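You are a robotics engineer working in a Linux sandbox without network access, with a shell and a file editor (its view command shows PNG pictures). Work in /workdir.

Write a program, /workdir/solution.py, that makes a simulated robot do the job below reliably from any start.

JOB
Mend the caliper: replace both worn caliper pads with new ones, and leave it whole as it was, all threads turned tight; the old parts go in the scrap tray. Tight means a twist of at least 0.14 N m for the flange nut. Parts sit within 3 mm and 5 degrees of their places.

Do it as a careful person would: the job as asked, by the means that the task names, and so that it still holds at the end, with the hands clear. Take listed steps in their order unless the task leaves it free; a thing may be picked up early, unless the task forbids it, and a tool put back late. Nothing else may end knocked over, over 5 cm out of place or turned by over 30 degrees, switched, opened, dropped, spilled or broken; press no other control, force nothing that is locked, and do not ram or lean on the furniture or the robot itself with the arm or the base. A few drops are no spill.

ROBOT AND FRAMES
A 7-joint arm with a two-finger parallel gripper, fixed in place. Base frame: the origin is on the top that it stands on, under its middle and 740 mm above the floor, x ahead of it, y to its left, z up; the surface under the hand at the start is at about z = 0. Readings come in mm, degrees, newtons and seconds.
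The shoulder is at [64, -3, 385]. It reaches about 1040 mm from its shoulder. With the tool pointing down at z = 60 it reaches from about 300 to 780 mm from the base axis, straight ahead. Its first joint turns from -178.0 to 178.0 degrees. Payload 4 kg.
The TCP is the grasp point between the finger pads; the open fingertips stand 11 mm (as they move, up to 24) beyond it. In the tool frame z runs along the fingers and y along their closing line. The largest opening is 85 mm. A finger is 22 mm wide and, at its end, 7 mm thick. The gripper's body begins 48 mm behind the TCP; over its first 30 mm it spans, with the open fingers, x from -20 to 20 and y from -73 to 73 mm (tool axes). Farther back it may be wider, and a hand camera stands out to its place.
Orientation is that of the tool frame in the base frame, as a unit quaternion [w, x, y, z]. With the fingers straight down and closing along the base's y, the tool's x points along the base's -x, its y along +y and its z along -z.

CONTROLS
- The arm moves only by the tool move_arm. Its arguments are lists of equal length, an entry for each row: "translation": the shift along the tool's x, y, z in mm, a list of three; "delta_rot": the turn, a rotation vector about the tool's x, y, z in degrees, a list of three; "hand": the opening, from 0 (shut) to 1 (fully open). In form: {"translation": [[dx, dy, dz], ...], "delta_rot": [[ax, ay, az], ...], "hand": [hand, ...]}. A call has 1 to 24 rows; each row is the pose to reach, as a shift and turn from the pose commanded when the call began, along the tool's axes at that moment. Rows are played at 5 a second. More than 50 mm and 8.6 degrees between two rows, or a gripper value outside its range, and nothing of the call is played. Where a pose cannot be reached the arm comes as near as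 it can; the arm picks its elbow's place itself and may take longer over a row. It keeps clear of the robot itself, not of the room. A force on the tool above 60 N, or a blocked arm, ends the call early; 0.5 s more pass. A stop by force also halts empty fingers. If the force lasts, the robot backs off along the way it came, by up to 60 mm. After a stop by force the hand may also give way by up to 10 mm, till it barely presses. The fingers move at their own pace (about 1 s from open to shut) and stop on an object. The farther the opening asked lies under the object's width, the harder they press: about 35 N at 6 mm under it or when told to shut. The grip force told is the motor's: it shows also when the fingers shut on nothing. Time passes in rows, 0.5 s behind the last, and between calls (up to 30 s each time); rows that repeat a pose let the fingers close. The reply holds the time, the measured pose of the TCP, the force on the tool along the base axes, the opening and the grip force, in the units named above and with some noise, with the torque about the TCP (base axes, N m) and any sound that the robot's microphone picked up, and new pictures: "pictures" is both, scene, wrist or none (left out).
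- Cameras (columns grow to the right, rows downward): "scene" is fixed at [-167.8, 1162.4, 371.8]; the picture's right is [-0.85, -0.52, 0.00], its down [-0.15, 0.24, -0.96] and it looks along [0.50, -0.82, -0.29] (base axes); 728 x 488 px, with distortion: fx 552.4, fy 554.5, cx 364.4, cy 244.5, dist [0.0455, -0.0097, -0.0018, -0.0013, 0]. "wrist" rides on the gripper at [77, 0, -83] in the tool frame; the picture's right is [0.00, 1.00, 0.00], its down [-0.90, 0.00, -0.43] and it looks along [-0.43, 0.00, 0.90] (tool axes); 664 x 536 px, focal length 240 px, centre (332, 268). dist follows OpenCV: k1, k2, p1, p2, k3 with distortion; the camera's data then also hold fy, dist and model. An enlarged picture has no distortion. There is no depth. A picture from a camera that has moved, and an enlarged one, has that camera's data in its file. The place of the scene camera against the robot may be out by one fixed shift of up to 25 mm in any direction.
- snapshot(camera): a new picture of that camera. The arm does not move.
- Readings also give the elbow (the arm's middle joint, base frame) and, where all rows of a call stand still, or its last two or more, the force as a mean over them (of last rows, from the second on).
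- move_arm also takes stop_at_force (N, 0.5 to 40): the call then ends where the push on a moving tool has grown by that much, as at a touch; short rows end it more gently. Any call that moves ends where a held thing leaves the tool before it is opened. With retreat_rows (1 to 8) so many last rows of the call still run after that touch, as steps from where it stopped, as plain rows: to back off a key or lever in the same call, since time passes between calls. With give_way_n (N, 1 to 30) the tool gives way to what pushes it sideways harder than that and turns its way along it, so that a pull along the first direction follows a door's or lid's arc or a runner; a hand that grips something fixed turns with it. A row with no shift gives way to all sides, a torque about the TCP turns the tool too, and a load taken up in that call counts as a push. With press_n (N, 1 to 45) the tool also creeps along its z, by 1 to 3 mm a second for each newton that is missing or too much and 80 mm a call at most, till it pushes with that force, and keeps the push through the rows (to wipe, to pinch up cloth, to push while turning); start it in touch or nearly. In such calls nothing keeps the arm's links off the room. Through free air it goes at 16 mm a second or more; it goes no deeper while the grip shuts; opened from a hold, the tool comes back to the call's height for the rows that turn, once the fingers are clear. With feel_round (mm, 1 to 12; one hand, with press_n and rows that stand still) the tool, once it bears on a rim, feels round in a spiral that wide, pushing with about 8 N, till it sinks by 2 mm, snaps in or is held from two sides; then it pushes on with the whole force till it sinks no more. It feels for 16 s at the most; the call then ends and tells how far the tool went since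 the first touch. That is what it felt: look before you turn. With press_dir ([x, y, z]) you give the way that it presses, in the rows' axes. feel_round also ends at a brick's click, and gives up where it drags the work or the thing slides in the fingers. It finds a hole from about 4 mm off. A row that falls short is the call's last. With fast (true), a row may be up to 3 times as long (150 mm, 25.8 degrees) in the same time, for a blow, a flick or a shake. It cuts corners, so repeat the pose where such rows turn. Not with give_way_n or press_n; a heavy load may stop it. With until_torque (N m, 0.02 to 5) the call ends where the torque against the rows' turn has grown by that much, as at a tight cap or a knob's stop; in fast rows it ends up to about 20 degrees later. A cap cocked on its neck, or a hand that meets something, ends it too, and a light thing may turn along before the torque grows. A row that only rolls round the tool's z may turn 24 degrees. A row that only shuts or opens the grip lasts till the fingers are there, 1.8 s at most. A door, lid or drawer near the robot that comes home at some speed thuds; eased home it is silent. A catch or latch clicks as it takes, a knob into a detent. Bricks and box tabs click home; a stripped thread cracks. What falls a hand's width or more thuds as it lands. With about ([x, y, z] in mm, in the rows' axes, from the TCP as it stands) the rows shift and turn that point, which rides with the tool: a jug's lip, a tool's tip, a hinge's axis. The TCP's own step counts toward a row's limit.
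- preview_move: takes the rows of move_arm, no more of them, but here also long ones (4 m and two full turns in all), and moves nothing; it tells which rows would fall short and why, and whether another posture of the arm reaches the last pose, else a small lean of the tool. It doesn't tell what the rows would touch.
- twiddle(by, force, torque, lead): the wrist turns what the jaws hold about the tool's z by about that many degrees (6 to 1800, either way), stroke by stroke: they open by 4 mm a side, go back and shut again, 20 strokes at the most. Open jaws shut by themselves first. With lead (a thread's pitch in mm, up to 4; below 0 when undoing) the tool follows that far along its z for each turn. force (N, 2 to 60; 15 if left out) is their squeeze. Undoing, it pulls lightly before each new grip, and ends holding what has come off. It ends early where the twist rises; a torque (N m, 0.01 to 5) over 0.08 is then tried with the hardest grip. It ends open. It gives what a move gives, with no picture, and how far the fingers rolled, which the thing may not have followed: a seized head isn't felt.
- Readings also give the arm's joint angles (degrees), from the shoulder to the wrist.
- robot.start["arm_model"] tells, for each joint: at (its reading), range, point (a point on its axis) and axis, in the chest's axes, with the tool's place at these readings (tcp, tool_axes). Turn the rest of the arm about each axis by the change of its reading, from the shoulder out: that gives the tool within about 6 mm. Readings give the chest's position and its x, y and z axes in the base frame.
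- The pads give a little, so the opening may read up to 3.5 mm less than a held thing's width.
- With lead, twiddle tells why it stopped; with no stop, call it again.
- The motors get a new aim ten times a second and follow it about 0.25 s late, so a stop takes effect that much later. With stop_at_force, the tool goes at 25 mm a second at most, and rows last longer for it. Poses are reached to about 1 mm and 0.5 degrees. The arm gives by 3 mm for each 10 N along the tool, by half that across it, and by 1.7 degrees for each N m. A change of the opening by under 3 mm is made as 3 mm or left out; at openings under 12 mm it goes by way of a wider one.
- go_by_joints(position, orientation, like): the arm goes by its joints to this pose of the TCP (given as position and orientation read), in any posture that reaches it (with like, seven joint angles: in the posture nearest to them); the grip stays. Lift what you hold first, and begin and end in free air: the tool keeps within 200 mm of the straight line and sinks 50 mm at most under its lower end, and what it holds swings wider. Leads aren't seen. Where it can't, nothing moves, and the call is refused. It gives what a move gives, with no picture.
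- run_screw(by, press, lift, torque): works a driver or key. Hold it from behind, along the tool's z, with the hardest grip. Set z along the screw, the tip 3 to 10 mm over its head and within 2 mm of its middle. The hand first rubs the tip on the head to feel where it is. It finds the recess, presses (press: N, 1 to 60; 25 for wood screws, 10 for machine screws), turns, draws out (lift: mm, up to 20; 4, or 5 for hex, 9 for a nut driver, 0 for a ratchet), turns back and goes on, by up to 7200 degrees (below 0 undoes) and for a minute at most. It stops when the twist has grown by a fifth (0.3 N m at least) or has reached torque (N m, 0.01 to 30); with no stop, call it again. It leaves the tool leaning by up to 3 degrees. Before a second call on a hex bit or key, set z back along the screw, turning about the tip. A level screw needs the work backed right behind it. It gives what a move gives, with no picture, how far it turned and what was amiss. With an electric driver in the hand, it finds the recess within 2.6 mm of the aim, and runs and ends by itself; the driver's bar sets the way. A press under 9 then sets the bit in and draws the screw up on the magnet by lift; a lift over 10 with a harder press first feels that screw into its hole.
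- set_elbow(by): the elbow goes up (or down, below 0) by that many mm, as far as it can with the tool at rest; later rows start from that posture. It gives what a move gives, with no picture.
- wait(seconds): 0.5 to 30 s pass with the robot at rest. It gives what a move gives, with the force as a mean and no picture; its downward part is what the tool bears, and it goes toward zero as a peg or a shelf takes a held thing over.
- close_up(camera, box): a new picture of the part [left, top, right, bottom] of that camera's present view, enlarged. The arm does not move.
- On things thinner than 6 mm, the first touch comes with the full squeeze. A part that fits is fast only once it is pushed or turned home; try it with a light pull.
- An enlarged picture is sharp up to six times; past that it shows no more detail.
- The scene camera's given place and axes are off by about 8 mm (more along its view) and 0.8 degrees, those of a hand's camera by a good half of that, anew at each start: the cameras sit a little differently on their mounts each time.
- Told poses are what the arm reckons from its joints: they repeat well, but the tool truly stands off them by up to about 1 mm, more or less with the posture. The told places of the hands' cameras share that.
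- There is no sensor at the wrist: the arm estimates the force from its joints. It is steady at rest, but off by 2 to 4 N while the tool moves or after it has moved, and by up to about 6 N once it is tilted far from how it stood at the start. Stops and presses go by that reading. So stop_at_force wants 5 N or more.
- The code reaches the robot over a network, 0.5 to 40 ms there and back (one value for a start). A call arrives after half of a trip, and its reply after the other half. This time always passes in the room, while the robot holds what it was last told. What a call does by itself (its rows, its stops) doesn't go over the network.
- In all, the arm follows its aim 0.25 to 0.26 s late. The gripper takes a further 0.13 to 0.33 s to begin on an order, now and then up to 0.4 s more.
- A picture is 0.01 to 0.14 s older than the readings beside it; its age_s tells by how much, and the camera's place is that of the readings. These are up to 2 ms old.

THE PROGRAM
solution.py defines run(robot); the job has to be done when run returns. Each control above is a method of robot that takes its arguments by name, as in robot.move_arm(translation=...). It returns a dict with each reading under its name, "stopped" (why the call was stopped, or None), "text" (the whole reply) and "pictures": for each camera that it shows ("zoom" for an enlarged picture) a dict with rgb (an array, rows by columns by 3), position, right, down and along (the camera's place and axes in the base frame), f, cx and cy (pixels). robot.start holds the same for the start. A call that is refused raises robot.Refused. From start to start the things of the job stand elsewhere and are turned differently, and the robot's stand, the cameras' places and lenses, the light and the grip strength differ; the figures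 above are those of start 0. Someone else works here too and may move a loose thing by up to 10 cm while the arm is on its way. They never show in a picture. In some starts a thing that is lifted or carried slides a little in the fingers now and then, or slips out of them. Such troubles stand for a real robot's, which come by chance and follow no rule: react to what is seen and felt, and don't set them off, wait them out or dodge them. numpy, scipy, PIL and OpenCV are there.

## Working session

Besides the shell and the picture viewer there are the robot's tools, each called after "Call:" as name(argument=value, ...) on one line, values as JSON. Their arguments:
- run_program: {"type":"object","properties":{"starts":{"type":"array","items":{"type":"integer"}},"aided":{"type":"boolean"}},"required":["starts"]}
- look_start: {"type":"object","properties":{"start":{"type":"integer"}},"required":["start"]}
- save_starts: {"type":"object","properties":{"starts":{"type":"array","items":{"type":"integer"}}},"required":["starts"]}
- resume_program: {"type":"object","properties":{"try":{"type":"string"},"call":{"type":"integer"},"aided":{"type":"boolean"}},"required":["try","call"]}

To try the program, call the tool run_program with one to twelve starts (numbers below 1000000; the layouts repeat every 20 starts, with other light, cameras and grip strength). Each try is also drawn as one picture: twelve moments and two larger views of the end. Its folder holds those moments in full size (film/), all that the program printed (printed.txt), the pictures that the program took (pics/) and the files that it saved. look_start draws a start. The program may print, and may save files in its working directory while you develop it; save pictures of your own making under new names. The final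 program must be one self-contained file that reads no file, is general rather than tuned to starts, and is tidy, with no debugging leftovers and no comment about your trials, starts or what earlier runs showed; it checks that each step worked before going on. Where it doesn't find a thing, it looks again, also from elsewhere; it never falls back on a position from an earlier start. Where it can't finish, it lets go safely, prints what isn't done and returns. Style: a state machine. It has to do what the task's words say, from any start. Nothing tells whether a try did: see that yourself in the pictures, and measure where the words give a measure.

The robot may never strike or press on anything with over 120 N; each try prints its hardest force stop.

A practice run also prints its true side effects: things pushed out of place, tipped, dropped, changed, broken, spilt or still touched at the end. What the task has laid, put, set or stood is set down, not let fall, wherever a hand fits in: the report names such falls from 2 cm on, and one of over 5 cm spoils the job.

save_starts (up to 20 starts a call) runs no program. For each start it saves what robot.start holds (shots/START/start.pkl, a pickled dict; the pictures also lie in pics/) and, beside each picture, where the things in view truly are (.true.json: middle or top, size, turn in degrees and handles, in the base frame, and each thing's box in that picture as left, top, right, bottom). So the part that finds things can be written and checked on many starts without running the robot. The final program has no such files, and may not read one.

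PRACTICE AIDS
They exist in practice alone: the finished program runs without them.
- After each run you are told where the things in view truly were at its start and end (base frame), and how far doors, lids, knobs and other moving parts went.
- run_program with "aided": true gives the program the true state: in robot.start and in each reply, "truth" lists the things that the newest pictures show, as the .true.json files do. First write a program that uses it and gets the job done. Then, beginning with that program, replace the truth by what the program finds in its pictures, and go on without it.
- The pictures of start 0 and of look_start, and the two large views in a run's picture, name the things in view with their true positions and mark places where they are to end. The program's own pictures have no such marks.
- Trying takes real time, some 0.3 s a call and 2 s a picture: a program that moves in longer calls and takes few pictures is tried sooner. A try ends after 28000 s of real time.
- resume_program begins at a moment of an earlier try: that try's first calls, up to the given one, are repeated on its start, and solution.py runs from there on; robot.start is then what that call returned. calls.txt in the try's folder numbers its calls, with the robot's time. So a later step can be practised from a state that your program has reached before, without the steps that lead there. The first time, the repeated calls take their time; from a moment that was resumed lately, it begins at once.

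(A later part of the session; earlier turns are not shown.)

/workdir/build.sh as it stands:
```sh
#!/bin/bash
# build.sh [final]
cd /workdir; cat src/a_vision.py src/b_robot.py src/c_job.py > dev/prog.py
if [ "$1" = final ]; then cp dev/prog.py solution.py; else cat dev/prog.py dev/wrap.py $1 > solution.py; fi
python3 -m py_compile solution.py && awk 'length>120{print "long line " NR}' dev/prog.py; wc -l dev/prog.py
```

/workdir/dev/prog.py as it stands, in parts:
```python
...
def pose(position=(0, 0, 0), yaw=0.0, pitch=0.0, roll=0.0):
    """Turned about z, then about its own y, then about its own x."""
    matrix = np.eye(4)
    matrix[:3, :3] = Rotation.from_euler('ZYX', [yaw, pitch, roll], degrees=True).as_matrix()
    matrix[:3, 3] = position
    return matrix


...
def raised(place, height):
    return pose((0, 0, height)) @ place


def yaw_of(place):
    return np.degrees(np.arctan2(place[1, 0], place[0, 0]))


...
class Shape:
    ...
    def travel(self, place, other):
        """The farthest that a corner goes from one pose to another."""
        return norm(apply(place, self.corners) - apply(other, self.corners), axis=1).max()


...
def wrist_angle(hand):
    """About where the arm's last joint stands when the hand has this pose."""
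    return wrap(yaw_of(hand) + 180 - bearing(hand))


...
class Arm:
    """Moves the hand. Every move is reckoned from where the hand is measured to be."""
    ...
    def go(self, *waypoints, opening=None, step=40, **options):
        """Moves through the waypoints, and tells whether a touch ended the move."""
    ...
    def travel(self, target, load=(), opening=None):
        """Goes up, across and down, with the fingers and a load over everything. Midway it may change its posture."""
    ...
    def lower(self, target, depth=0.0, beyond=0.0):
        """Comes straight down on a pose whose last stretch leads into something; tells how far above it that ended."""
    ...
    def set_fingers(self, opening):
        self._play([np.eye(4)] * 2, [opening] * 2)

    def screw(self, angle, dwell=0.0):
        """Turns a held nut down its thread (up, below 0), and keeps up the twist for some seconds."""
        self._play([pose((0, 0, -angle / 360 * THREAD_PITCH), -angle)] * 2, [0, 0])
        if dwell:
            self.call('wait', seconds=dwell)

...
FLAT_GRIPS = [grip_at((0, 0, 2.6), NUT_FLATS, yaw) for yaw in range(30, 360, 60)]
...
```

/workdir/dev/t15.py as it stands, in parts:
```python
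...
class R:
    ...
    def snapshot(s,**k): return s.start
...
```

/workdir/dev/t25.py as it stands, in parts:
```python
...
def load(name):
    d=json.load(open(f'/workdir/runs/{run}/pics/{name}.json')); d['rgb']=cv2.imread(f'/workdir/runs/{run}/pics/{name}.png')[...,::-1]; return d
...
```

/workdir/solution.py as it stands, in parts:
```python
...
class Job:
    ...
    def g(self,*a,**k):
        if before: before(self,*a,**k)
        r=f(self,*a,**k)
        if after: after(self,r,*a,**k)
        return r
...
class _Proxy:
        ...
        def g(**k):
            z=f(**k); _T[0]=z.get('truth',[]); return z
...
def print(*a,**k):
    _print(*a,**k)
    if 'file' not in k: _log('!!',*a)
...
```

Call:
run_program(starts=[112,118,115,121], aided=true)

```text
start 112: the program ran to its end; ended at 456 s after 216 calls; force stops 0; side effects: none; picture: runs/069_start112/film.png
truly, at the start (base frame, mm): pad retainer middle [225.0, 530.0, 92.0], turned -90.0 degrees; new caliper pad middle [185.0, 300.0, 45.0], turned -90.0 degrees; new caliper pad middle [260.0, 300.0, 45.0], turned -90.0 degrees; flange nut middle [225.0, 600.0, 104.0], turned -90.0 degrees; flange nut middle [225.0, 460.0, 104.0], turned -90.0 degrees; worn caliper pad middle [206.0, 530.0, 73.0], turned -90.0 degrees; worn caliper pad middle [244.0, 530.0, 73.0], turned 90.0 degrees; scrap top [225.0, 780.0, 16.0], turned -90.0 degrees
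truly, at the end (base frame, mm): pad retainer middle [225.0, 530.0, 92.0], turned -90.0 degrees; new caliper pad middle [185.0, 300.0, 45.0], turned -90.0 degrees; new caliper pad middle [260.0, 300.0, 45.0], turned -90.0 degrees; flange nut middle [225.0, 600.0, 104.0], turned -90.0 degrees; flange nut middle [225.0, 460.0, 113.0], turned -120.0 degrees; worn caliper pad middle [206.0, 530.0, 73.0], turned -90.0 degrees; worn caliper pad middle [243.0, 530.0, 73.0], turned 90.0 degrees; scrap top [225.0, 780.0, 16.0], turned -90.0 degrees; brake caliper middle [225.0, 530.0, 63.0], turned -90.0 degrees; caliper board middle [255.0, 530.0, 13.0], turned -90.0 degrees; caliper leaflet middle [517.0, 546.0, 133.0], turned -89.0 degrees; scrap tray middle [225.0, 780.0, 27.0], turned -90.0 degrees
park ok [ 111.8 -200.1   -0.   119.7    0.    -0. ] 0
side at [ 104.3 -184.7   10.8  -85.     0.   180. ] 180
end grip TROUBLE there is no way to take the flange nut where it is to go
to down TROUBLE there is no way to take the flange nut where it is to go
odd flange ok [ 106.7 -146.8   11.    -4.1  -75.   180. ] 105
REACHED
clock 455.6

start 118: the program ran to its end; ended at 829 s after 375 calls; force stops 0; side effects: none; picture: runs/069_start118/film.png
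truly, at the start (base frame, mm): pad retainer middle [275.0, 480.0, 92.0], turned -90.0 degrees; new caliper pad middle [235.0, 250.0, 45.0], turned -90.0 degrees; new caliper pad middle [310.0, 250.0, 45.0], turned -90.0 degrees; flange nut middle [275.0, 550.0, 104.0], turned -90.0 degrees; flange nut middle [275.0, 410.0, 104.0], turned -90.0 degrees; worn caliper pad middle [256.0, 480.0, 73.0], turned -90.0 degrees; worn caliper pad middle [294.0, 480.0, 73.0], turned 90.0 degrees; scrap top [275.0, 730.0, 16.0], turned -90.0 degrees
truly, at the end (base frame, mm): pad retainer middle [275.0, 480.0, 92.0], turned -90.0 degrees; new caliper pad middle [235.0, 250.0, 45.0], turned -90.0 degrees; new caliper pad middle [310.0, 250.0, 45.0], turned -90.0 degrees; flange nut middle [275.0, 550.0, 104.0], turned -90.0 degrees; flange nut middle [275.0, 410.0, 113.0], turned 60.0 degrees; worn caliper pad middle [256.0, 480.0, 73.0], turned -90.0 degrees; worn caliper pad middle [294.0, 480.0, 73.0], turned 90.0 degrees; scrap top [275.0, 730.0, 16.0], turned -90.0 degrees; brake caliper middle [275.0, 480.0, 63.0], turned -90.0 degrees; caliper board middle [305.0, 480.0, 13.0], turned -90.0 degrees; caliper leaflet middle [580.0, 480.0, 133.0], turned -90.0 degrees; scrap tray middle [275.0, 730.0, 27.0], turned -90.0 degrees
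park ok [ 111.6 -199.1   -0.    59.9    0.     0. ] 0
side at [ 107.8 -202.6    9.9 -148.2   28.4  104.8] 103
end grip ok [ 107.  -150.3   11.    97.6   28.9  107.2] 105
to down ok [ 112.3 -200.2   10.8   56.2    0.   180. ] 180
odd flange ok [ 111.9 -150.7   10.8  -20.2    0.  -180. ] 180
PARK: stopped in row 5: the held thing left the tool; the commanded pose is now the measured one
PARK: there is no way to take the flange nut where it is to go
REACHED
clock 828.5

start 115: the program ran to its end; ended at 594 s after 280 calls; force stops 0; side effects: none; picture: runs/069_start115/film.png
truly, at the start (base frame, mm): pad retainer middle [275.0, 480.0, 92.0], turned -90.0 degrees; new caliper pad middle [235.0, 250.0, 45.0], turned -90.0 degrees; new caliper pad middle [310.0, 250.0, 45.0], turned -90.0 degrees; flange nut middle [275.0, 550.0, 104.0], turned -90.0 degrees; flange nut middle [275.0, 410.0, 104.0], turned -90.0 degrees; worn caliper pad middle [256.0, 480.0, 73.0], turned -90.0 degrees; worn caliper pad middle [294.0, 480.0, 73.0], turned 90.0 degrees; scrap top [275.0, 730.0, 16.0], turned -90.0 degrees; brake caliper middle [275.0, 480.0, 63.0], turned -90.0 degrees; caliper board middle [305.0, 480.0, 13.0], turned -90.0 degrees
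truly, at the end (base frame, mm): pad retainer middle [275.0, 480.0, 92.0], turned -90.0 degrees; new caliper pad middle [235.0, 250.0, 45.0], turned -90.0 degrees; new caliper pad middle [310.0, 250.0, 45.0], turned -90.0 degrees; flange nut middle [275.0, 550.0, 104.0], turned -90.0 degrees; flange nut middle [275.0, 410.0, 113.0], turned 120.0 degrees; worn caliper pad middle [256.0, 480.0, 73.0], turned -90.0 degrees; worn caliper pad middle [294.0, 480.0, 73.0], turned 90.0 degrees; scrap top [275.0, 730.0, 16.0], turned -90.0 degrees; brake caliper middle [275.0, 480.0, 63.0], turned -90.0 degrees; caliper board middle [305.0, 480.0, 13.0], turned -90.0 degrees; caliper leaflet middle [577.0, 454.0, 133.0], turned -91.0 degrees; scrap tray middle [275.0, 730.0, 27.0], turned -90.0 degrees
park ok [ 112.5 -199.4    0.   -59.3   -0.    -0. ] 0
side at [ 106.1 -183.    10.8   12.3   -0.   180. ] 180
end grip TROUBLE there is no way to take the flange nut where it is to go
to down ok [ 112.7 -150.4   10.8 -160.6    0.   180. ] 180
odd flange ok [ 111.8 -149.8   10.8  140.1    0.  -180. ] 180
PARK: the fingers met something above the flange nut
REACHED
clock 593.9

start 121: the program ran to its end; ended at 629 s after 279 calls; force stops 0; side effects: none; picture: runs/069_start121/film.png
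truly, at the start (base frame, mm): pad retainer middle [275.0, 430.0, 92.0], turned -90.0 degrees; new caliper pad middle [236.0, 200.0, 45.0], turned -90.0 degrees; new caliper pad middle [311.0, 200.0, 45.0], turned -90.0 degrees; flange nut middle [275.0, 500.0, 104.0], turned -90.0 degrees; flange nut middle [275.0, 360.0, 104.0], turned -90.0 degrees; worn caliper pad middle [256.0, 430.0, 73.0], turned -90.0 degrees; worn caliper pad middle [294.0, 430.0, 73.0], turned 90.0 degrees; scrap top [275.0, 680.0, 16.0], turned -90.0 degrees; brake caliper middle [275.0, 430.0, 63.0], turned -90.0 degrees
truly, at the end (base frame, mm): pad retainer middle [275.0, 430.0, 92.0], turned -90.0 degrees; new caliper pad middle [236.0, 200.0, 45.0], turned -90.0 degrees; new caliper pad middle [311.0, 200.0, 45.0], turned -90.0 degrees; flange nut middle [275.0, 500.0, 104.0], turned -90.0 degrees; flange nut middle [275.0, 360.0, 113.0], turned 60.0 degrees; worn caliper pad middle [256.0, 430.0, 73.0], turned -90.0 degrees; worn caliper pad middle [294.0, 430.0, 73.0], turned 90.0 degrees; scrap top [275.0, 680.0, 16.0], turned -90.0 degrees; brake caliper middle [275.0, 430.0, 63.0], turned -90.0 degrees; caliper board middle [305.0, 430.0, 13.0], turned -90.0 degrees; caliper leaflet middle [568.0, 364.0, 133.0], turned -90.0 degrees; scrap tray middle [275.0, 680.0, 27.0], turned -90.0 degrees
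park ok [ 111.5 -199.8    0.    60.2    0.     0. ] 0
side at [ 102.9 -181.1   10.8   80.1   -0.   180. ] 180
end grip TROUBLE there is no way to take the flange nut where it is to go
to down ok [ 111.3 -150.1   10.8   38.7   -0.  -180. ] 180
odd flange TROUBLE the fingers met something above the flange nut
REACHED
clock 628.8
```

```bash
cd /workdir && ./build.sh final && cp solution.py /tmp/solution_070.py && rm -rf /tmp/src_070 && cp -r src /tmp/src_070 && grep -nE "truth|open\(|pickle|_log|TODO|debug" solution.py; python3 -m pyflakes solution.py 2>&1 | head; ls runs | sed -E 's/.*start//' | sort -n | uniq | tail -35 | tr '\n' ' '
```

```text
1540 dev/prog.py
python3.13: No module named pyflakes
176 178 179 182 186 1000 1001 1002 1003 1004 1005 1006 1007 1008 1009 1010 1011 1012 1013 1014 1015 1016 1017 1018 1019 1020 1021 1022 1023 1024 1025 1026 1027 1028 1029 
```

Call:
run_program(starts=[1030,1031,1032,1033,1034,1035,1036,1037,1038,1039])

```text
start 1030: the program ran to its end; ended at 1041 s after 497 calls; force stops 0; side effects: none; picture: runs/070_start1030/film.png
truly, at the start (base frame, mm): pad retainer middle [225.0, 530.0, 92.0], turned -90.0 degrees; new caliper pad middle [185.0, 300.0, 45.0], turned -90.0 degrees; new caliper pad middle [260.0, 300.0, 45.0], turned -90.0 degrees; flange nut middle [225.0, 600.0, 104.0], turned -90.0 degrees; flange nut middle [225.0, 460.0, 104.0], turned -90.0 degrees; worn caliper pad middle [206.0, 530.0, 73.0], turned -90.0 degrees; worn caliper pad middle [244.0, 530.0, 73.0], turned 90.0 degrees; scrap top [225.0, 780.0, 16.0], turned -90.0 degrees; caliper leaflet middle [521.0, 531.0, 133.0], turned -92.0 degrees; blue shorts middle [245.0, 26.0, 33.0], its own corners (two of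 the hem, then the upper outer ends) [[237.0, -26.0, 1.0], [354.0, -21.0, 1.0], [368.0, 87.0, 3.0], [219.0, 114.0, 3.0]], the middle of its top edge [324.0, 43.0, 1.0], 18% lying open; brake caliper middle [225.0, 530.0, 63.0], turned -90.0 degrees; caliper board middle [255.0, 530.0, 13.0], turned -90.0 degrees
truly, at the end (base frame, mm): pad retainer middle [225.0, 531.0, 92.0], turned -90.0 degrees; new caliper pad middle [240.0, 531.0, 73.0], turned 90.0 degrees; new caliper pad middle [210.0, 531.0, 73.0], turned -90.0 degrees; flange nut middle [225.0, 600.0, 104.0], turned 35.0 degrees; flange nut middle [225.0, 460.0, 104.0], turned 35.0 degrees; worn caliper pad middle [224.0, 823.0, 20.0], turned -180.0 degrees; worn caliper pad middle [224.0, 749.0, 20.0], turned 0.0 degrees; scrap top [225.0, 780.0, 16.0], turned -90.0 degrees; brake caliper middle [225.0, 530.0, 63.0], turned -90.0 degrees; caliper board middle [255.0, 530.0, 13.0], turned -90.0 degrees; caliper leaflet middle [521.0, 531.0, 133.0], turned -92.0 degrees; scrap tray middle [225.0, 780.0, 27.0], turned -90.0 degrees
INSTALL: stopped in row 4: the held thing left the tool; the commanded pose is now the measured one

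start 1031: the program ran to its end; ended at 973 s after 474 calls; force stops 0; side effects: none; picture: runs/070_start1031/film.png
truly, at the start (base frame, mm): pad retainer middle [275.0, 480.0, 92.0], turned -90.0 degrees; new caliper pad middle [236.0, 250.0, 45.0], turned -90.0 degrees; new caliper pad middle [311.0, 250.0, 45.0], turned -90.0 degrees; flange nut middle [275.0, 550.0, 104.0], turned -90.0 degrees; flange nut middle [275.0, 410.0, 104.0], turned -90.0 degrees; worn caliper pad middle [256.0, 480.0, 73.0], turned -90.0 degrees; worn caliper pad middle [294.0, 480.0, 73.0], turned 90.0 degrees; scrap top [275.0, 730.0, 16.0], turned -90.0 degrees; brake caliper middle [275.0, 480.0, 63.0], turned -90.0 degrees; caliper board middle [305.0, 480.0, 13.0], turned -90.0 degrees; caliper leaflet middle [577.0, 487.0, 133.0], turned -89.0 degrees
truly, at the end (base frame, mm): pad retainer middle [275.0, 481.0, 92.0], turned -91.0 degrees; new caliper pad middle [290.0, 481.0, 73.0], turned 90.0 degrees; new caliper pad middle [260.0, 481.0, 73.0], turned -90.0 degrees; flange nut middle [275.0, 551.0, 104.0], turned 33.0 degrees; flange nut middle [275.0, 411.0, 104.0], turned 33.0 degrees; worn caliper pad middle [275.0, 775.0, 20.0], turned 180.0 degrees; worn caliper pad middle [276.0, 698.0, 20.0], turned 0.0 degrees; scrap top [275.0, 730.0, 16.0], turned -90.0 degrees; brake caliper middle [275.0, 481.0, 63.0], turned -90.0 degrees; caliper board middle [305.0, 480.0, 13.0], turned -90.0 degrees; caliper leaflet middle [577.0, 487.0, 133.0], turned -89.0 degrees; scrap tray middle [275.0, 730.0, 27.0], turned -90.0 degrees

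start 1032: the program ran to its end; ended at 965 s after 471 calls; force stops 0; side effects: none; picture: runs/070_start1032/film.png
truly, at the start (base frame, mm): pad retainer middle [225.0, 530.0, 92.0], turned -90.0 degrees; new caliper pad middle [186.0, 300.0, 45.0], turned -90.0 degrees; new caliper pad middle [261.0, 300.0, 45.0], turned -90.0 degrees; flange nut middle [225.0, 600.0, 104.0], turned -90.0 degrees; flange nut middle [225.0, 460.0, 104.0], turned -90.0 degrees; worn caliper pad middle [206.0, 530.0, 73.0], turned -90.0 degrees; worn caliper pad middle [244.0, 530.0, 73.0], turned 90.0 degrees; scrap top [225.0, 780.0, 16.0], turned -90.0 degrees; brake caliper middle [225.0, 530.0, 63.0], turned -90.0 degrees; caliper board middle [255.0, 530.0, 13.0], turned -90.0 degrees
truly, at the end (base frame, mm): pad retainer middle [225.0, 532.0, 92.0], turned -90.0 degrees; new caliper pad middle [210.0, 531.0, 73.0], turned -90.0 degrees; new caliper pad middle [240.0, 531.0, 73.0], turned 90.0 degrees; flange nut middle [225.0, 601.0, 104.0], turned 38.0 degrees; flange nut middle [225.0, 461.0, 104.0], turned 38.0 degrees; worn caliper pad middle [224.0, 824.0, 20.0], turned -180.0 degrees; worn caliper pad middle [224.0, 750.0, 20.0], turned 0.0 degrees; scrap top [225.0, 780.0, 16.0], turned -90.0 degrees; brake caliper middle [225.0, 531.0, 63.0], turned -90.0 degrees; caliper board middle [255.0, 530.0, 13.0], turned -90.0 degrees; caliper leaflet middle [517.0, 546.0, 133.0], turned -89.0 degrees; scrap tray middle [225.0, 780.0, 27.0], turned -90.0 degrees

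start 1033: the program ran to its end; ended at 1010 s after 498 calls; force stops 0; side effects: none; picture: runs/070_start1033/film.png
truly, at the start (base frame, mm): pad retainer middle [225.0, 430.0, 92.0], turned -90.0 degrees; new caliper pad middle [186.0, 200.0, 45.0], turned -90.0 degrees; new caliper pad middle [261.0, 200.0, 45.0], turned -90.0 degrees; flange nut middle [225.0, 500.0, 104.0], turned -90.0 degrees; flange nut middle [225.0, 360.0, 104.0], turned -90.0 degrees; worn caliper pad middle [206.0, 430.0, 73.0], turned -90.0 degrees; worn caliper pad middle [244.0, 430.0, 73.0], turned 90.0 degrees; scrap top [225.0, 680.0, 16.0], turned -90.0 degrees; brake caliper middle [225.0, 430.0, 63.0], turned -90.0 degrees
truly, at the end (base frame, mm): pad retainer middle [225.0, 431.0, 92.0], turned -90.0 degrees; new caliper pad middle [240.0, 431.0, 73.0], turned 90.0 degrees; new caliper pad middle [211.0, 431.0, 73.0], turned -90.0 degrees; flange nut middle [226.0, 500.0, 104.0], turned -23.0 degrees; flange nut middle [225.0, 360.0, 104.0], turned 36.0 degrees; worn caliper pad middle [226.0, 723.0, 20.0], turned 179.0 degrees; worn caliper pad middle [226.0, 648.0, 20.0], turned 0.0 degrees; scrap top [225.0, 680.0, 16.0], turned -90.0 degrees; brake caliper middle [225.0, 430.0, 63.0], turned -90.0 degrees; caliper board middle [255.0, 430.0, 13.0], turned -90.0 degrees; caliper leaflet middle [520.0, 429.0, 133.0], turned -89.0 degrees; scrap tray middle [225.0, 680.0, 27.0], turned -90.0 degrees

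start 1034: the program ran to its end; ended at 961 s after 471 calls; force stops 0; side effects: none; picture: runs/070_start1034/film.png
truly, at the start (base frame, mm): pad retainer middle [275.0, 480.0, 92.0], turned -90.0 degrees; new caliper pad middle [236.0, 250.0, 45.0], turned -90.0 degrees; new caliper pad middle [311.0, 250.0, 45.0], turned -90.0 degrees; flange nut middle [275.0, 550.0, 104.0], turned -90.0 degrees; flange nut middle [275.0, 410.0, 104.0], turned -90.0 degrees; worn caliper pad middle [256.0, 480.0, 73.0], turned -90.0 degrees; worn caliper pad middle [294.0, 480.0, 73.0], turned 90.0 degrees; scrap top [275.0, 730.0, 16.0], turned -90.0 degrees; blue shorts middle [295.0, -24.0, 33.0], its own corners (two of the hem, then the upper outer ends) [[287.0, -76.0, 1.0], [404.0, -71.0, 1.0], [418.0, 37.0, 3.0], [269.0, 64.0, 3.0]], the middle of its top edge [374.0, -8.0, 1.0], 18% lying open
truly, at the end (base frame, mm): pad retainer middle [275.0, 482.0, 92.0], turned -90.0 degrees; new caliper pad middle [260.0, 481.0, 73.0], turned -90.0 degrees; new caliper pad middle [289.0, 482.0, 73.0], turned 90.0 degrees; flange nut middle [275.0, 551.0, 104.0], turned 37.0 degrees; flange nut middle [275.0, 411.0, 104.0], turned 36.0 degrees; worn caliper pad middle [275.0, 771.0, 20.0], turned -180.0 degrees; worn caliper pad middle [275.0, 700.0, 20.0], turned 0.0 degrees; scrap top [275.0, 730.0, 16.0], turned -90.0 degrees; brake caliper middle [275.0, 481.0, 63.0], turned -90.0 degrees; caliper board middle [305.0, 480.0, 13.0], turned -90.0 degrees; caliper leaflet middle [572.0, 454.0, 133.0], turned -92.0 degrees; scrap tray middle [275.0, 730.0, 27.0], turned -90.0 degrees

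start 1035: the program ran to its end; ended at 1000 s after 485 calls; force stops 0; side effects: none; picture: runs/070_start1035/film.png
truly, at the start (base frame, mm): pad retainer middle [275.0, 480.0, 92.0], turned -90.0 degrees; new caliper pad middle [236.0, 250.0, 45.0], turned -90.0 degrees; new caliper pad middle [311.0, 250.0, 45.0], turned -90.0 degrees; flange nut middle [275.0, 550.0, 104.0], turned -90.0 degrees; flange nut middle [275.0, 410.0, 104.0], turned -90.0 degrees; worn caliper pad middle [256.0, 480.0, 73.0], turned -90.0 degrees; worn caliper pad middle [294.0, 480.0, 73.0], turned 90.0 degrees; scrap top [275.0, 730.0, 16.0], turned -90.0 degrees; brake caliper middle [275.0, 480.0, 63.0], turned -90.0 degrees; caliper board middle [305.0, 480.0, 13.0], turned -90.0 degrees; caliper leaflet middle [577.0, 454.0, 133.0], turned -91.0 degrees
truly, at the end (base frame, mm): pad retainer middle [275.0, 480.0, 92.0], turned -90.0 degrees; new caliper pad middle [260.0, 480.0, 73.0], turned -90.0 degrees; new caliper pad middle [290.0, 480.0, 73.0], turned 90.0 degrees; flange nut middle [275.0, 550.0, 104.0], turned 31.0 degrees; flange nut middle [274.0, 410.0, 104.0], turned 31.0 degrees; worn caliper pad middle [275.0, 772.0, 20.0], turned 180.0 degrees; worn caliper pad middle [275.0, 697.0, 20.0], turned 1.0 degrees; scrap top [275.0, 730.0, 16.0], turned -90.0 degrees; brake caliper middle [275.0, 480.0, 63.0], turned -90.0 degrees; caliper board middle [305.0, 480.0, 13.0], turned -90.0 degrees; caliper leaflet middle [577.0, 454.0, 133.0], turned -91.0 degrees; scrap tray middle [275.0, 730.0, 27.0], turned -90.0 degrees

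start 1036: the program ran to its end; ended at 1100 s after 536 calls; force stops 0; side effects: none; picture: runs/070_start1036/film.png
truly, at the start (base frame, mm): pad retainer middle [275.0, 480.0, 92.0], turned -90.0 degrees; new caliper pad middle [235.0, 250.0, 45.0], turned -90.0 degrees; new caliper pad middle [310.0, 250.0, 45.0], turned -90.0 degrees; flange nut middle [275.0, 550.0, 104.0], turned -90.0 degrees; flange nut middle [275.0, 410.0, 104.0], turned -90.0 degrees; worn caliper pad middle [256.0, 480.0, 73.0], turned -90.0 degrees; worn caliper pad middle [294.0, 480.0, 73.0], turned 90.0 degrees; scrap top [275.0, 730.0, 16.0], turned -90.0 degrees; brake caliper middle [275.0, 480.0, 63.0], turned -90.0 degrees
truly, at the end (base frame, mm): pad retainer middle [275.0, 481.0, 92.0], turned -90.0 degrees; new caliper pad middle [260.0, 481.0, 73.0], turned -90.0 degrees; new caliper pad middle [289.0, 481.0, 73.0], turned 90.0 degrees; flange nut middle [275.0, 550.0, 104.0], turned 39.0 degrees; flange nut middle [275.0, 410.0, 104.0], turned 37.0 degrees; worn caliper pad middle [275.0, 772.0, 20.0], turned -180.0 degrees; worn caliper pad middle [274.0, 698.0, 20.0], turned -1.0 degrees; scrap top [275.0, 730.0, 16.0], turned -90.0 degrees; brake caliper middle [275.0, 480.0, 63.0], turned -90.0 degrees; caliper board middle [305.0, 480.0, 13.0], turned -90.0 degrees; caliper leaflet middle [557.0, 467.0, 133.0], turned -90.0 degrees; scrap tray middle [275.0, 730.0, 27.0], turned -90.0 degrees
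INSTALL: stopped in row 5: the held thing left the tool; the commanded pose is now the measured one

start 1037: the program ran to its end; ended at 1064 s after 483 calls; force stops 0; side effects: none; picture: runs/070_start1037/film.png
truly, at the start (base frame, mm): pad retainer middle [225.0, 430.0, 92.0], turned -90.0 degrees; new caliper pad middle [185.0, 200.0, 45.0], turned -90.0 degrees; new caliper pad middle [260.0, 200.0, 45.0], turned -90.0 degrees; flange nut middle [225.0, 500.0, 104.0], turned -90.0 degrees; flange nut middle [225.0, 360.0, 104.0], turned -90.0 degrees; worn caliper pad middle [206.0, 430.0, 73.0], turned -90.0 degrees; worn caliper pad middle [244.0, 430.0, 73.0], turned 90.0 degrees; scrap top [225.0, 680.0, 16.0], turned -90.0 degrees; brake caliper middle [225.0, 430.0, 63.0], turned -90.0 degrees; caliper leaflet middle [522.0, 410.0, 133.0], turned -93.0 degrees; caliper board middle [255.0, 430.0, 13.0], turned -90.0 degrees
truly, at the end (base frame, mm): pad retainer middle [225.0, 430.0, 92.0], turned -90.0 degrees; new caliper pad middle [239.0, 431.0, 73.0], turned 90.0 degrees; new caliper pad middle [210.0, 431.0, 73.0], turned -90.0 degrees; flange nut middle [225.0, 500.0, 104.0], turned 39.0 degrees; flange nut middle [225.0, 360.0, 104.0], turned 38.0 degrees; worn caliper pad middle [224.0, 721.0, 20.0], turned 180.0 degrees; worn caliper pad middle [225.0, 648.0, 20.0], turned 0.0 degrees; scrap top [225.0, 680.0, 16.0], turned -90.0 degrees; brake caliper middle [225.0, 430.0, 63.0], turned -90.0 degrees; caliper board middle [255.0, 430.0, 13.0], turned -90.0 degrees; caliper leaflet middle [522.0, 410.0, 133.0], turned -93.0 degrees; scrap tray middle [225.0, 680.0, 27.0], turned -90.0 degrees

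start 1038: the program ran to its end; ended at 1037 s after 499 calls; force stops 0; side effects: none; picture: runs/070_start1038/film.png
truly, at the start (base frame, mm): pad retainer middle [275.0, 480.0, 92.0], turned -90.0 degrees; new caliper pad middle [235.0, 250.0, 45.0], turned -90.0 degrees; new caliper pad middle [310.0, 250.0, 45.0], turned -90.0 degrees; flange nut middle [275.0, 550.0, 104.0], turned -90.0 degrees; flange nut middle [275.0, 410.0, 104.0], turned -90.0 degrees; worn caliper pad middle [256.0, 480.0, 73.0], turned -90.0 degrees; worn caliper pad middle [294.0, 480.0, 73.0], turned 90.0 degrees; scrap top [275.0, 730.0, 16.0], turned -90.0 degrees; brake caliper middle [275.0, 480.0, 63.0], turned -90.0 degrees; caliper board middle [305.0, 480.0, 13.0], turned -90.0 degrees
truly, at the end (base frame, mm): pad retainer middle [274.0, 481.0, 92.0], turned -90.0 degrees; new caliper pad middle [260.0, 481.0, 73.0], turned -90.0 degrees; new caliper pad middle [289.0, 481.0, 73.0], turned 90.0 degrees; flange nut middle [275.0, 550.0, 104.0], turned 34.0 degrees; flange nut middle [274.0, 410.0, 104.0], turned 93.0 degrees; worn caliper pad middle [274.0, 773.0, 20.0], turned 180.0 degrees; worn caliper pad middle [275.0, 699.0, 20.0], turned 0.0 degrees; scrap top [275.0, 730.0, 16.0], turned -90.0 degrees; brake caliper middle [275.0, 480.0, 63.0], turned -90.0 degrees; caliper board middle [305.0, 480.0, 13.0], turned -90.0 degrees; caliper leaflet middle [580.0, 480.0, 133.0], turned -90.0 degrees; scrap tray middle [275.0, 730.0, 27.0], turned -90.0 degrees
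INSTALL: stopped in row 5: the held thing left the tool; the commanded pose is now the measured one

start 1039: the program ran to its end; ended at 1077 s after 487 calls; force stops 0; side effects: none; picture: runs/070_start1039/film.png
truly, at the start (base frame, mm): pad retainer middle [275.0, 480.0, 92.0], turned -90.0 degrees; new caliper pad middle [235.0, 250.0, 45.0], turned -90.0 degrees; new caliper pad middle [310.0, 250.0, 45.0], turned -90.0 degrees; flange nut middle [275.0, 550.0, 104.0], turned -90.0 degrees; flange nut middle [275.0, 410.0, 104.0], turned -90.0 degrees; worn caliper pad middle [256.0, 480.0, 73.0], turned -90.0 degrees; worn caliper pad middle [294.0, 480.0, 73.0], turned 90.0 degrees; scrap top [275.0, 730.0, 16.0], turned -90.0 degrees
truly, at the end (base frame, mm): pad retainer middle [275.0, 481.0, 92.0], turned -91.0 degrees; new caliper pad middle [289.0, 481.0, 73.0], turned 90.0 degrees; new caliper pad middle [260.0, 481.0, 73.0], turned -90.0 degrees; flange nut middle [275.0, 550.0, 104.0], turned 40.0 degrees; flange nut middle [274.0, 410.0, 104.0], turned 39.0 degrees; worn caliper pad middle [274.0, 770.0, 20.0], turned -180.0 degrees; worn caliper pad middle [274.0, 698.0, 20.0], turned 0.0 degrees; scrap top [275.0, 730.0, 16.0], turned -90.0 degrees; brake caliper middle [275.0, 480.0, 63.0], turned -90.0 degrees; caliper board middle [305.0, 480.0, 13.0], turned -90.0 degrees; caliper leaflet middle [580.0, 480.0, 133.0], turned -90.0 degrees; scrap tray middle [275.0, 730.0, 27.0], turned -90.0 degrees
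```

```bash
cd /workdir && for s in 1030 1036 1038; do echo == $s; cat runs/070_start$s/printed.txt; ls runs/070_start$s | tr '\n' ' '; grep -n -i -B6 -A6 -E "left the tool|thud|sound" runs/070_start$s/calls.txt | cut -c1-200 | head -50; done; cat dev/sheet.py
```

```text
== 1030
INSTALL: stopped in row 4: the held thing left the tool; the commanded pose is now the measured one
calls.txt film film.png pics printed.txt solution.py == 1036
INSTALL: stopped in row 5: the held thing left the tool; the commanded pose is now the measured one
calls.txt film film.png pics printed.txt solution.py == 1038
INSTALL: stopped in row 5: the held thing left the tool; the commanded pose is now the measured one
calls.txt film film.png pics printed.txt solution.py """sheet.py run first last [step] -> /tmp/m.png of the zooms by call number"""
import sys,glob,cv2,numpy as np,os
run=sys.argv[1]; a,b=int(sys.argv[2]),int(sys.argv[3]); step=int(sys.argv[4]) if len(sys.argv)>4 else 1
T={int(l.split()[0]):l.split()[1] for l in open(f'/workdir/runs/{run}/calls.txt')}
fs=[f for f in sorted(glob.glob(f'/workdir/runs/{run}/pics/*.png'),key=lambda f:int(os.path.basename(f).split('_')[0])) if 'zoom' in f and a<=int(os.path.basename(f).split('_')[0])<=b][::step]
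ims=[]
for f in fs:
    n=int(os.path.basename(f).split('_')[0]); im=cv2.resize(cv2.imread(f),(200,161),interpolation=cv2.INTER_AREA)
    cv2.putText(im,f'{n} {T.get(n,"")}',(3,14),0,.45,(0,255,255),1); ims.append(im)
while len(ims)%8: ims.append(np.zeros_like(ims[0]))
cv2.imwrite('/tmp/m.png',np.vstack([np.hstack(ims[i:i+8]) for i in range(0,len(ims),8)])); print(len(fs))
```

View /workdir/runs/070_start1036/film.png

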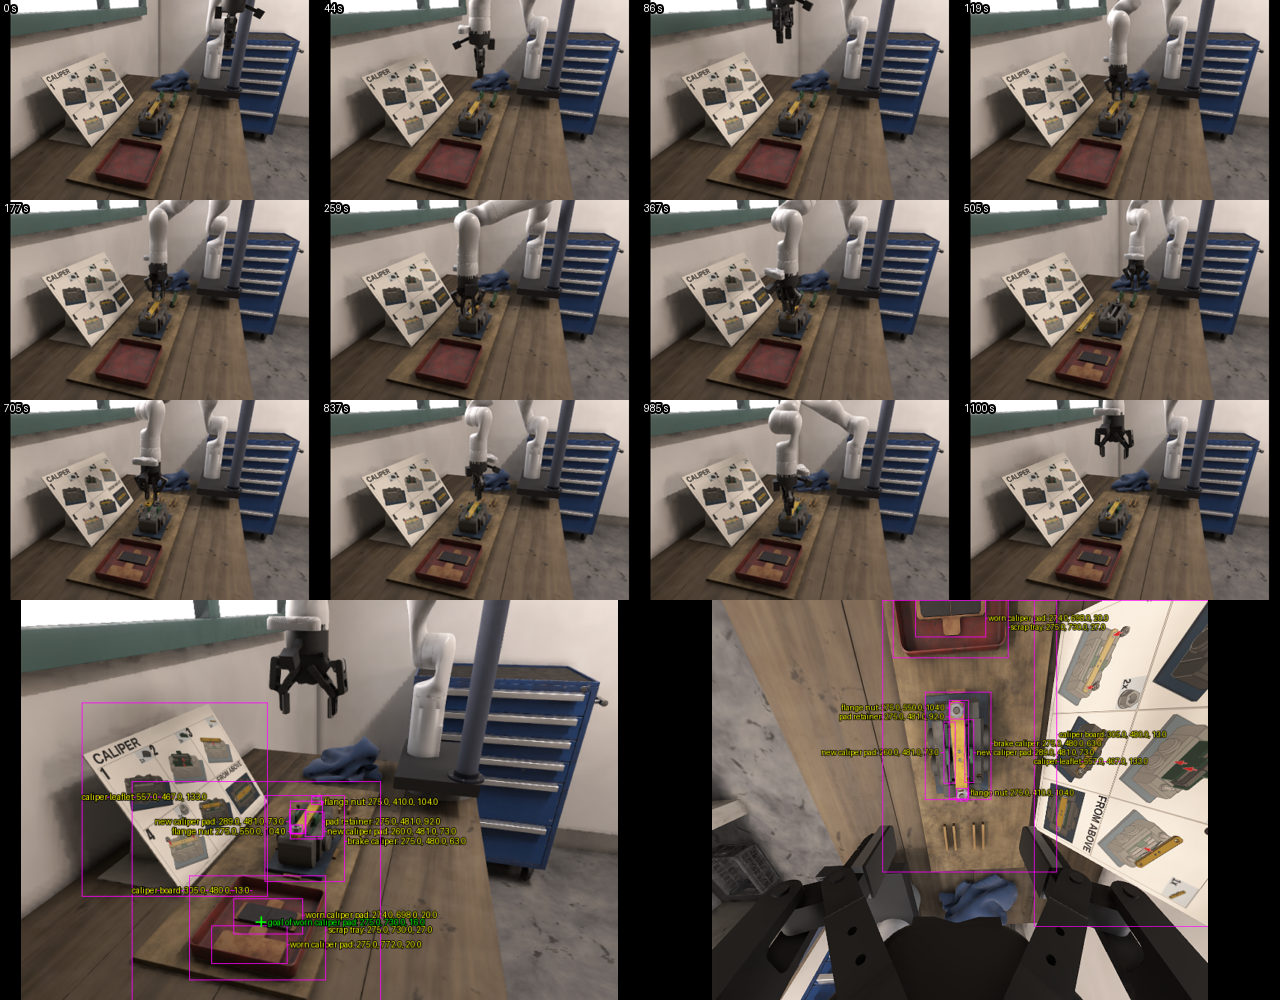

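```bash
cd /workdir && head -5 runs/070_start1030/calls.txt; python3 dev/sheet.py 070_start1030 200 400; cp /tmp/m.png /tmp/m1.png;  python3 dev/sheet.py 070_start1036 200 400; cp /tmp/m.png /tmp/m2.png; python3 dev/sheet.py 070_start1038 200 400; cp /tmp/m.png /tmp/m3.png
```

```text
1 0.0 s snapshot
2 1.6 s move_arm
3 1.6 s snapshot
4 2.2 s close_up
5 4.2 s move_arm
32
34
32
```

View /tmp/m1.png

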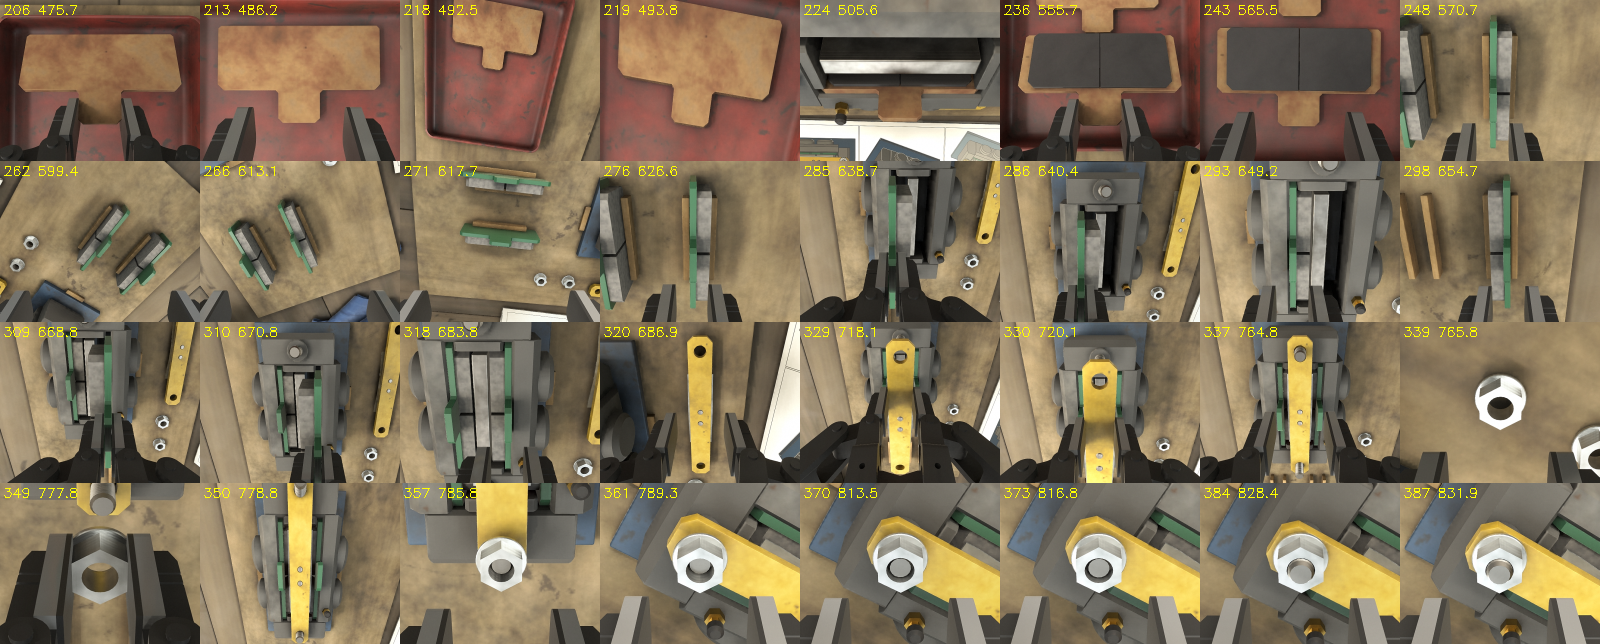

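View /tmp/m2.png

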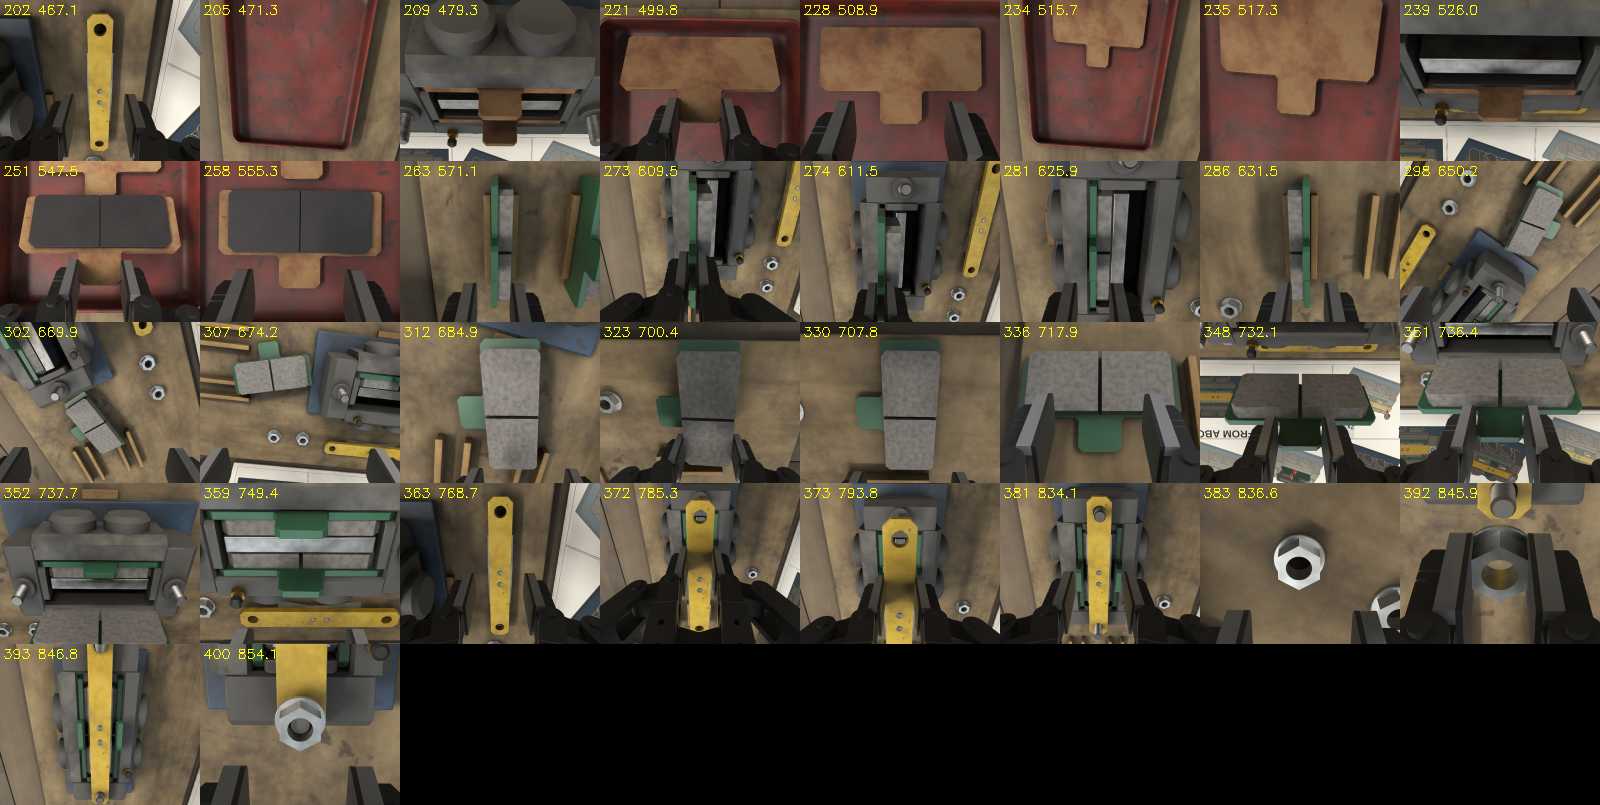

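View /tmp/m3.png

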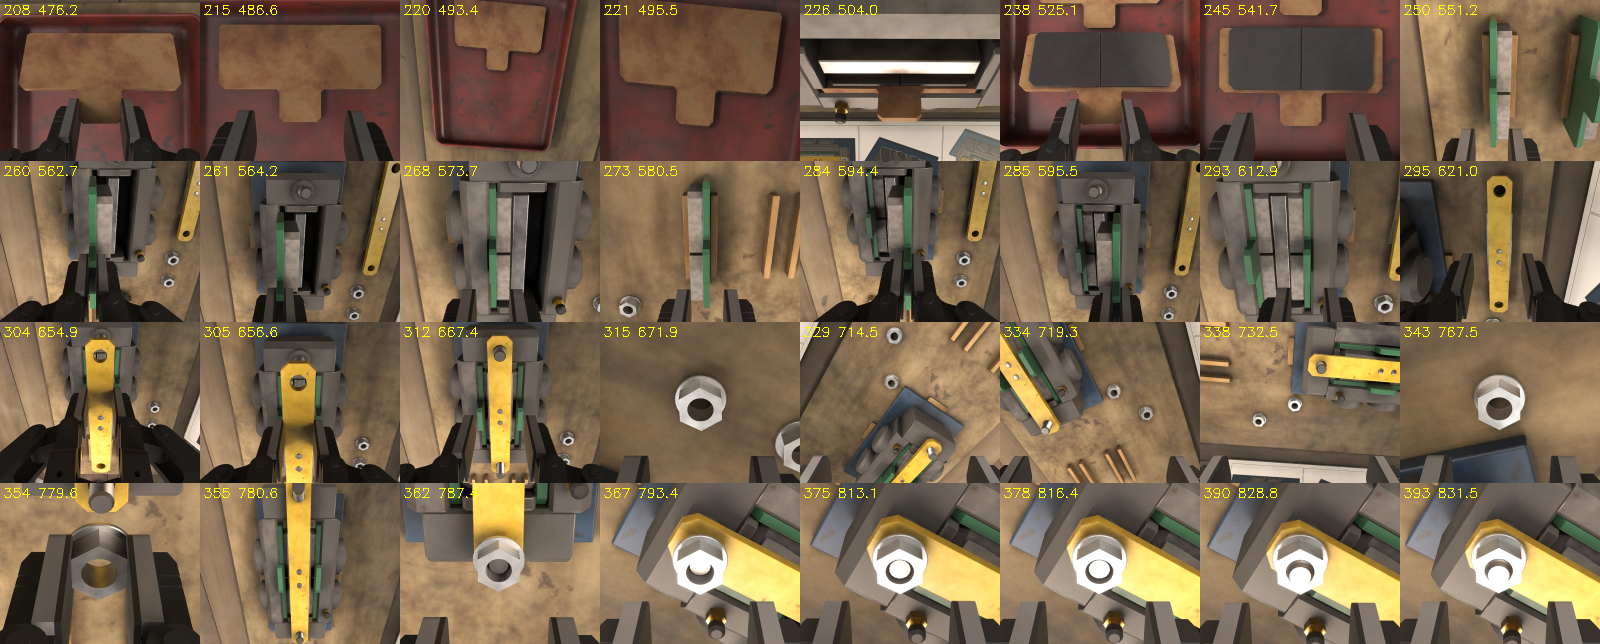

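```bash
cd /workdir && cat dev/mkresume.py | head -40; tail -3 runs/070_start1035/calls.txt; grep -l "ft_torque" dev/*.py; cat dev/e8.py | head -60
```

```text
"""mkresume.py run pic part-expr state -> dev/x2.py : restores the job from the log of a run"""
import sys
from pv import *
run,n,part,state=sys.argv[1],int(sys.argv[2]),sys.argv[3],sys.argv[4]
P=pics(run); e=P[n]
am=pickle.load(open('/workdir/shots/0/start.pkl','rb'))['arm_model']
f=[x for x in e['fits']][0]
things=f[3]+[(f[0],f[1])]
first={}
for q in P[18:25]:
    for x in q.get('fits',[]):
        if x[0]=='new' and x[2]>.3: first.setdefault(round(x[1][0,3]/20),x[1])
L=lambda M:'np.array('+repr(np.round(M,6).tolist())+')'
by=lambda k:[b for a,b in things if a==k]
if by('stand'): first=dict(enumerate(by('stand')))
news=by('new'); news=news[::-1] if part=='job.new[0]' else news
out=f'''
def run(robot):
    if 'arm_model' not in robot.start: robot.start['arm_model']={ {k:np.array(v).tolist() for k,v in am.items()} !r}
    job=Job(_Proxy(robot)); _J[0]=job
    job.caliper={L(e['caliper'])}; job.calibrated=True
    job.eye.mount=inv(job.eye.told)@{L(inv(e['hand'])@e['camera'])}; job.eye.white={L(e['white'])}
    job.arm.opening=job.arm.gap
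    job.tray.place={L(by('tray')[0])}; job.retainer.place={L(by('ret')[0])}
    for p,q in zip(job.nuts+job.worn+job.new,[{','.join(map(L,by('nut')+by('worn')+news))}]): p.place=q
    job.stands=[(STAND,q) for q in [{','.join(map(L,first.values()))}]]
    job.part={part}
    job.find_caliper=lambda:State.{state}
    #HOOK
    try: job.run()
    except Exception: _print(traceback.format_exc()[-200:]); _log(traceback.format_exc())
    _print('clock',job.arm.reading['clock'])
    pickle.dump(_PICS,open('pics.pkl','wb'))
'''
if len(sys.argv)>5: out+=f'''
def _stop(self):
    if {sys.argv[5]}: return State.DONE
    return _choose(self)
_choose=Job.choose; Job.choose=_stop
'''
483 998.4 s close_up
484 998.6 s close_up
485 1000.3 s move_arm
dev/base.py
dev/e8.py
dev/x5.py

def run(robot):
    try: job(robot)
    except Exception:
        import traceback; print(traceback.format_exc()[-600:])
def job(robot):
    a = Arm(robot)
    C = np.array(things(robot.start,'scrap')[0][0]) - [0,250,16]
    V = lambda *v: C + np.array(v, float)
    out=[]
    def nut():
        t=things(robot.snapshot(camera='wrist'),'flange nut')
        return min(t,key=lambda x:np.linalg.norm(np.array(x[0])-a.p)) if t else None
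    def note(tag):
        l=a.last; out.append((tag,a.a[0],a.measured()[1][0],l['ft_torque'][2],l['finger_gap'],l['gripper_force'], 'sound' in l['text'] and l['text'][-200:]))
    def waits(tag,s,n=6):
        out.append((tag,s,[robot.wait(seconds=s)['ft_torque'][2] for i in range(n)]))
    a.goto(V(0,-70,300),[-120],hand=28); a.goto(V(0,-70,165)); a.goto(V(0,-70,126),step=10,hold=1); note('open')
    waits('open',0.5,10); waits('open',3); out.append((robot.wait(seconds=1)['text'],))
    a.goto(hand=0); note('shut'); waits('shut',3,3)
    for i in range(9):
        a.goto(a=[a.a[0]-5],hold=1); note('cw'); waits('',3,3); out.append(('nut',nut()))
    a.goto(a=[a.a[0]-120],astep=24); note('cam'); out.append(('nut',nut()))
    a.goto(hand=28); note('open'); waits('open',3,3); out.append(('nut',nut()))
    a.goto(V(0,-70,200))
    open('out.txt','w').write('\n'.join(' '.join(str(round(x,2)) if isinstance(x,float) else str(x) for x in o) for o in out))
```

```bash
cd /workdir && cat > dev/x15.py <<'E'

def run(robot):
    import pickle
    robot.start.setdefault('arm_model',ARM); robot.start.setdefault('chest position',[0,0,384.9])
    arm=Arm(robot)
    def nut(y):
        t=[t for t in robot.snapshot(camera='wrist')['truth'] if t['name']=='flange nut']
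        return min(t,key=lambda t:abs(t['centre'][1]-y))
    for y in (550,410):
        t=nut(y); print(t)
        turn=[v for k,v in t.items() if 'turn' in k or 'yaw' in k][0]
        place=pose((*t['centre'][:2],99),turn+PHASE)
        hand=min((place@g.place for g in FLAT_GRIPS),key=lambda h:abs(wrist_angle(h)-60))
        arm.travel(raised(hand,40),30); print('short',arm.lower(hand))
        mean=lambda:round(float(np.mean([robot.wait(seconds=1)['ft_torque'][2] for _ in range(8)])),3)
        print('open',mean())
        arm.set_fingers(0); print('shut',arm.gap,mean(),[v for k,v in nut(y).items() if 'turn' in k or 'yaw' in k])
        for i in range(7):
            arm.screw(2); print(i,round(yaw_of(arm.hand),1),'gap',arm.gap,'torque',mean(),[v for k,v in nut(y).items() if 'turn' in k or 'yaw' in k])
        arm.set_fingers(30); print('open',mean()); arm.go(raised(arm.hand,130))
PHASE=0
E
python3 - <<'E'
import pickle,numpy as np
am=pickle.load(open('/workdir/shots/0/start.pkl','rb'))['arm_model']
open('/workdir/dev/x15.py','a').write('ARM='+repr({k:np.array(v).tolist() for k,v in am.items()})+'\n')
E
cat dev/prog.py dev/x15.py > solution.py; ls shots/0 shots/0/pics; python3 -c "
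import json,glob
print([t for t in json.load(open(glob.glob('shots/0/pics/*wrist*true.json')[0])) if 'nut' in str(t)][:1] )" 2>&1 | cut -c1-600; grep -h "fit nut" runs/058_start186/log.txt | tail -3; grep -h -o "flange nut middle [^;]*" runs/058_start186/*.txt | tail -3
```

```text
shots/0:
pics
start.pkl

shots/0/pics:
000_scene.json
000_scene.png
000_scene.true.json
000_wrist.json
000_wrist.png
000_wrist.true.json
[]
1346   fit nut pic 113 0.73 [   0.    70.4   96.1 -119.9   -0.    -0. ] err [-0.9 -0.9 -0.4] tilt 0
1356   fit nut pic 114 0.65 [   0.2   70.6   96.5 -119.8   -0.    -0. ] err [-0.8 -0.7 -0. ] tilt 0
1389   fit nut pic 115 0.64 [   0.    70.6   93.5 -118.8   -0.    -0. ] err [-0.9 -0.7  0. ] tilt 0
```

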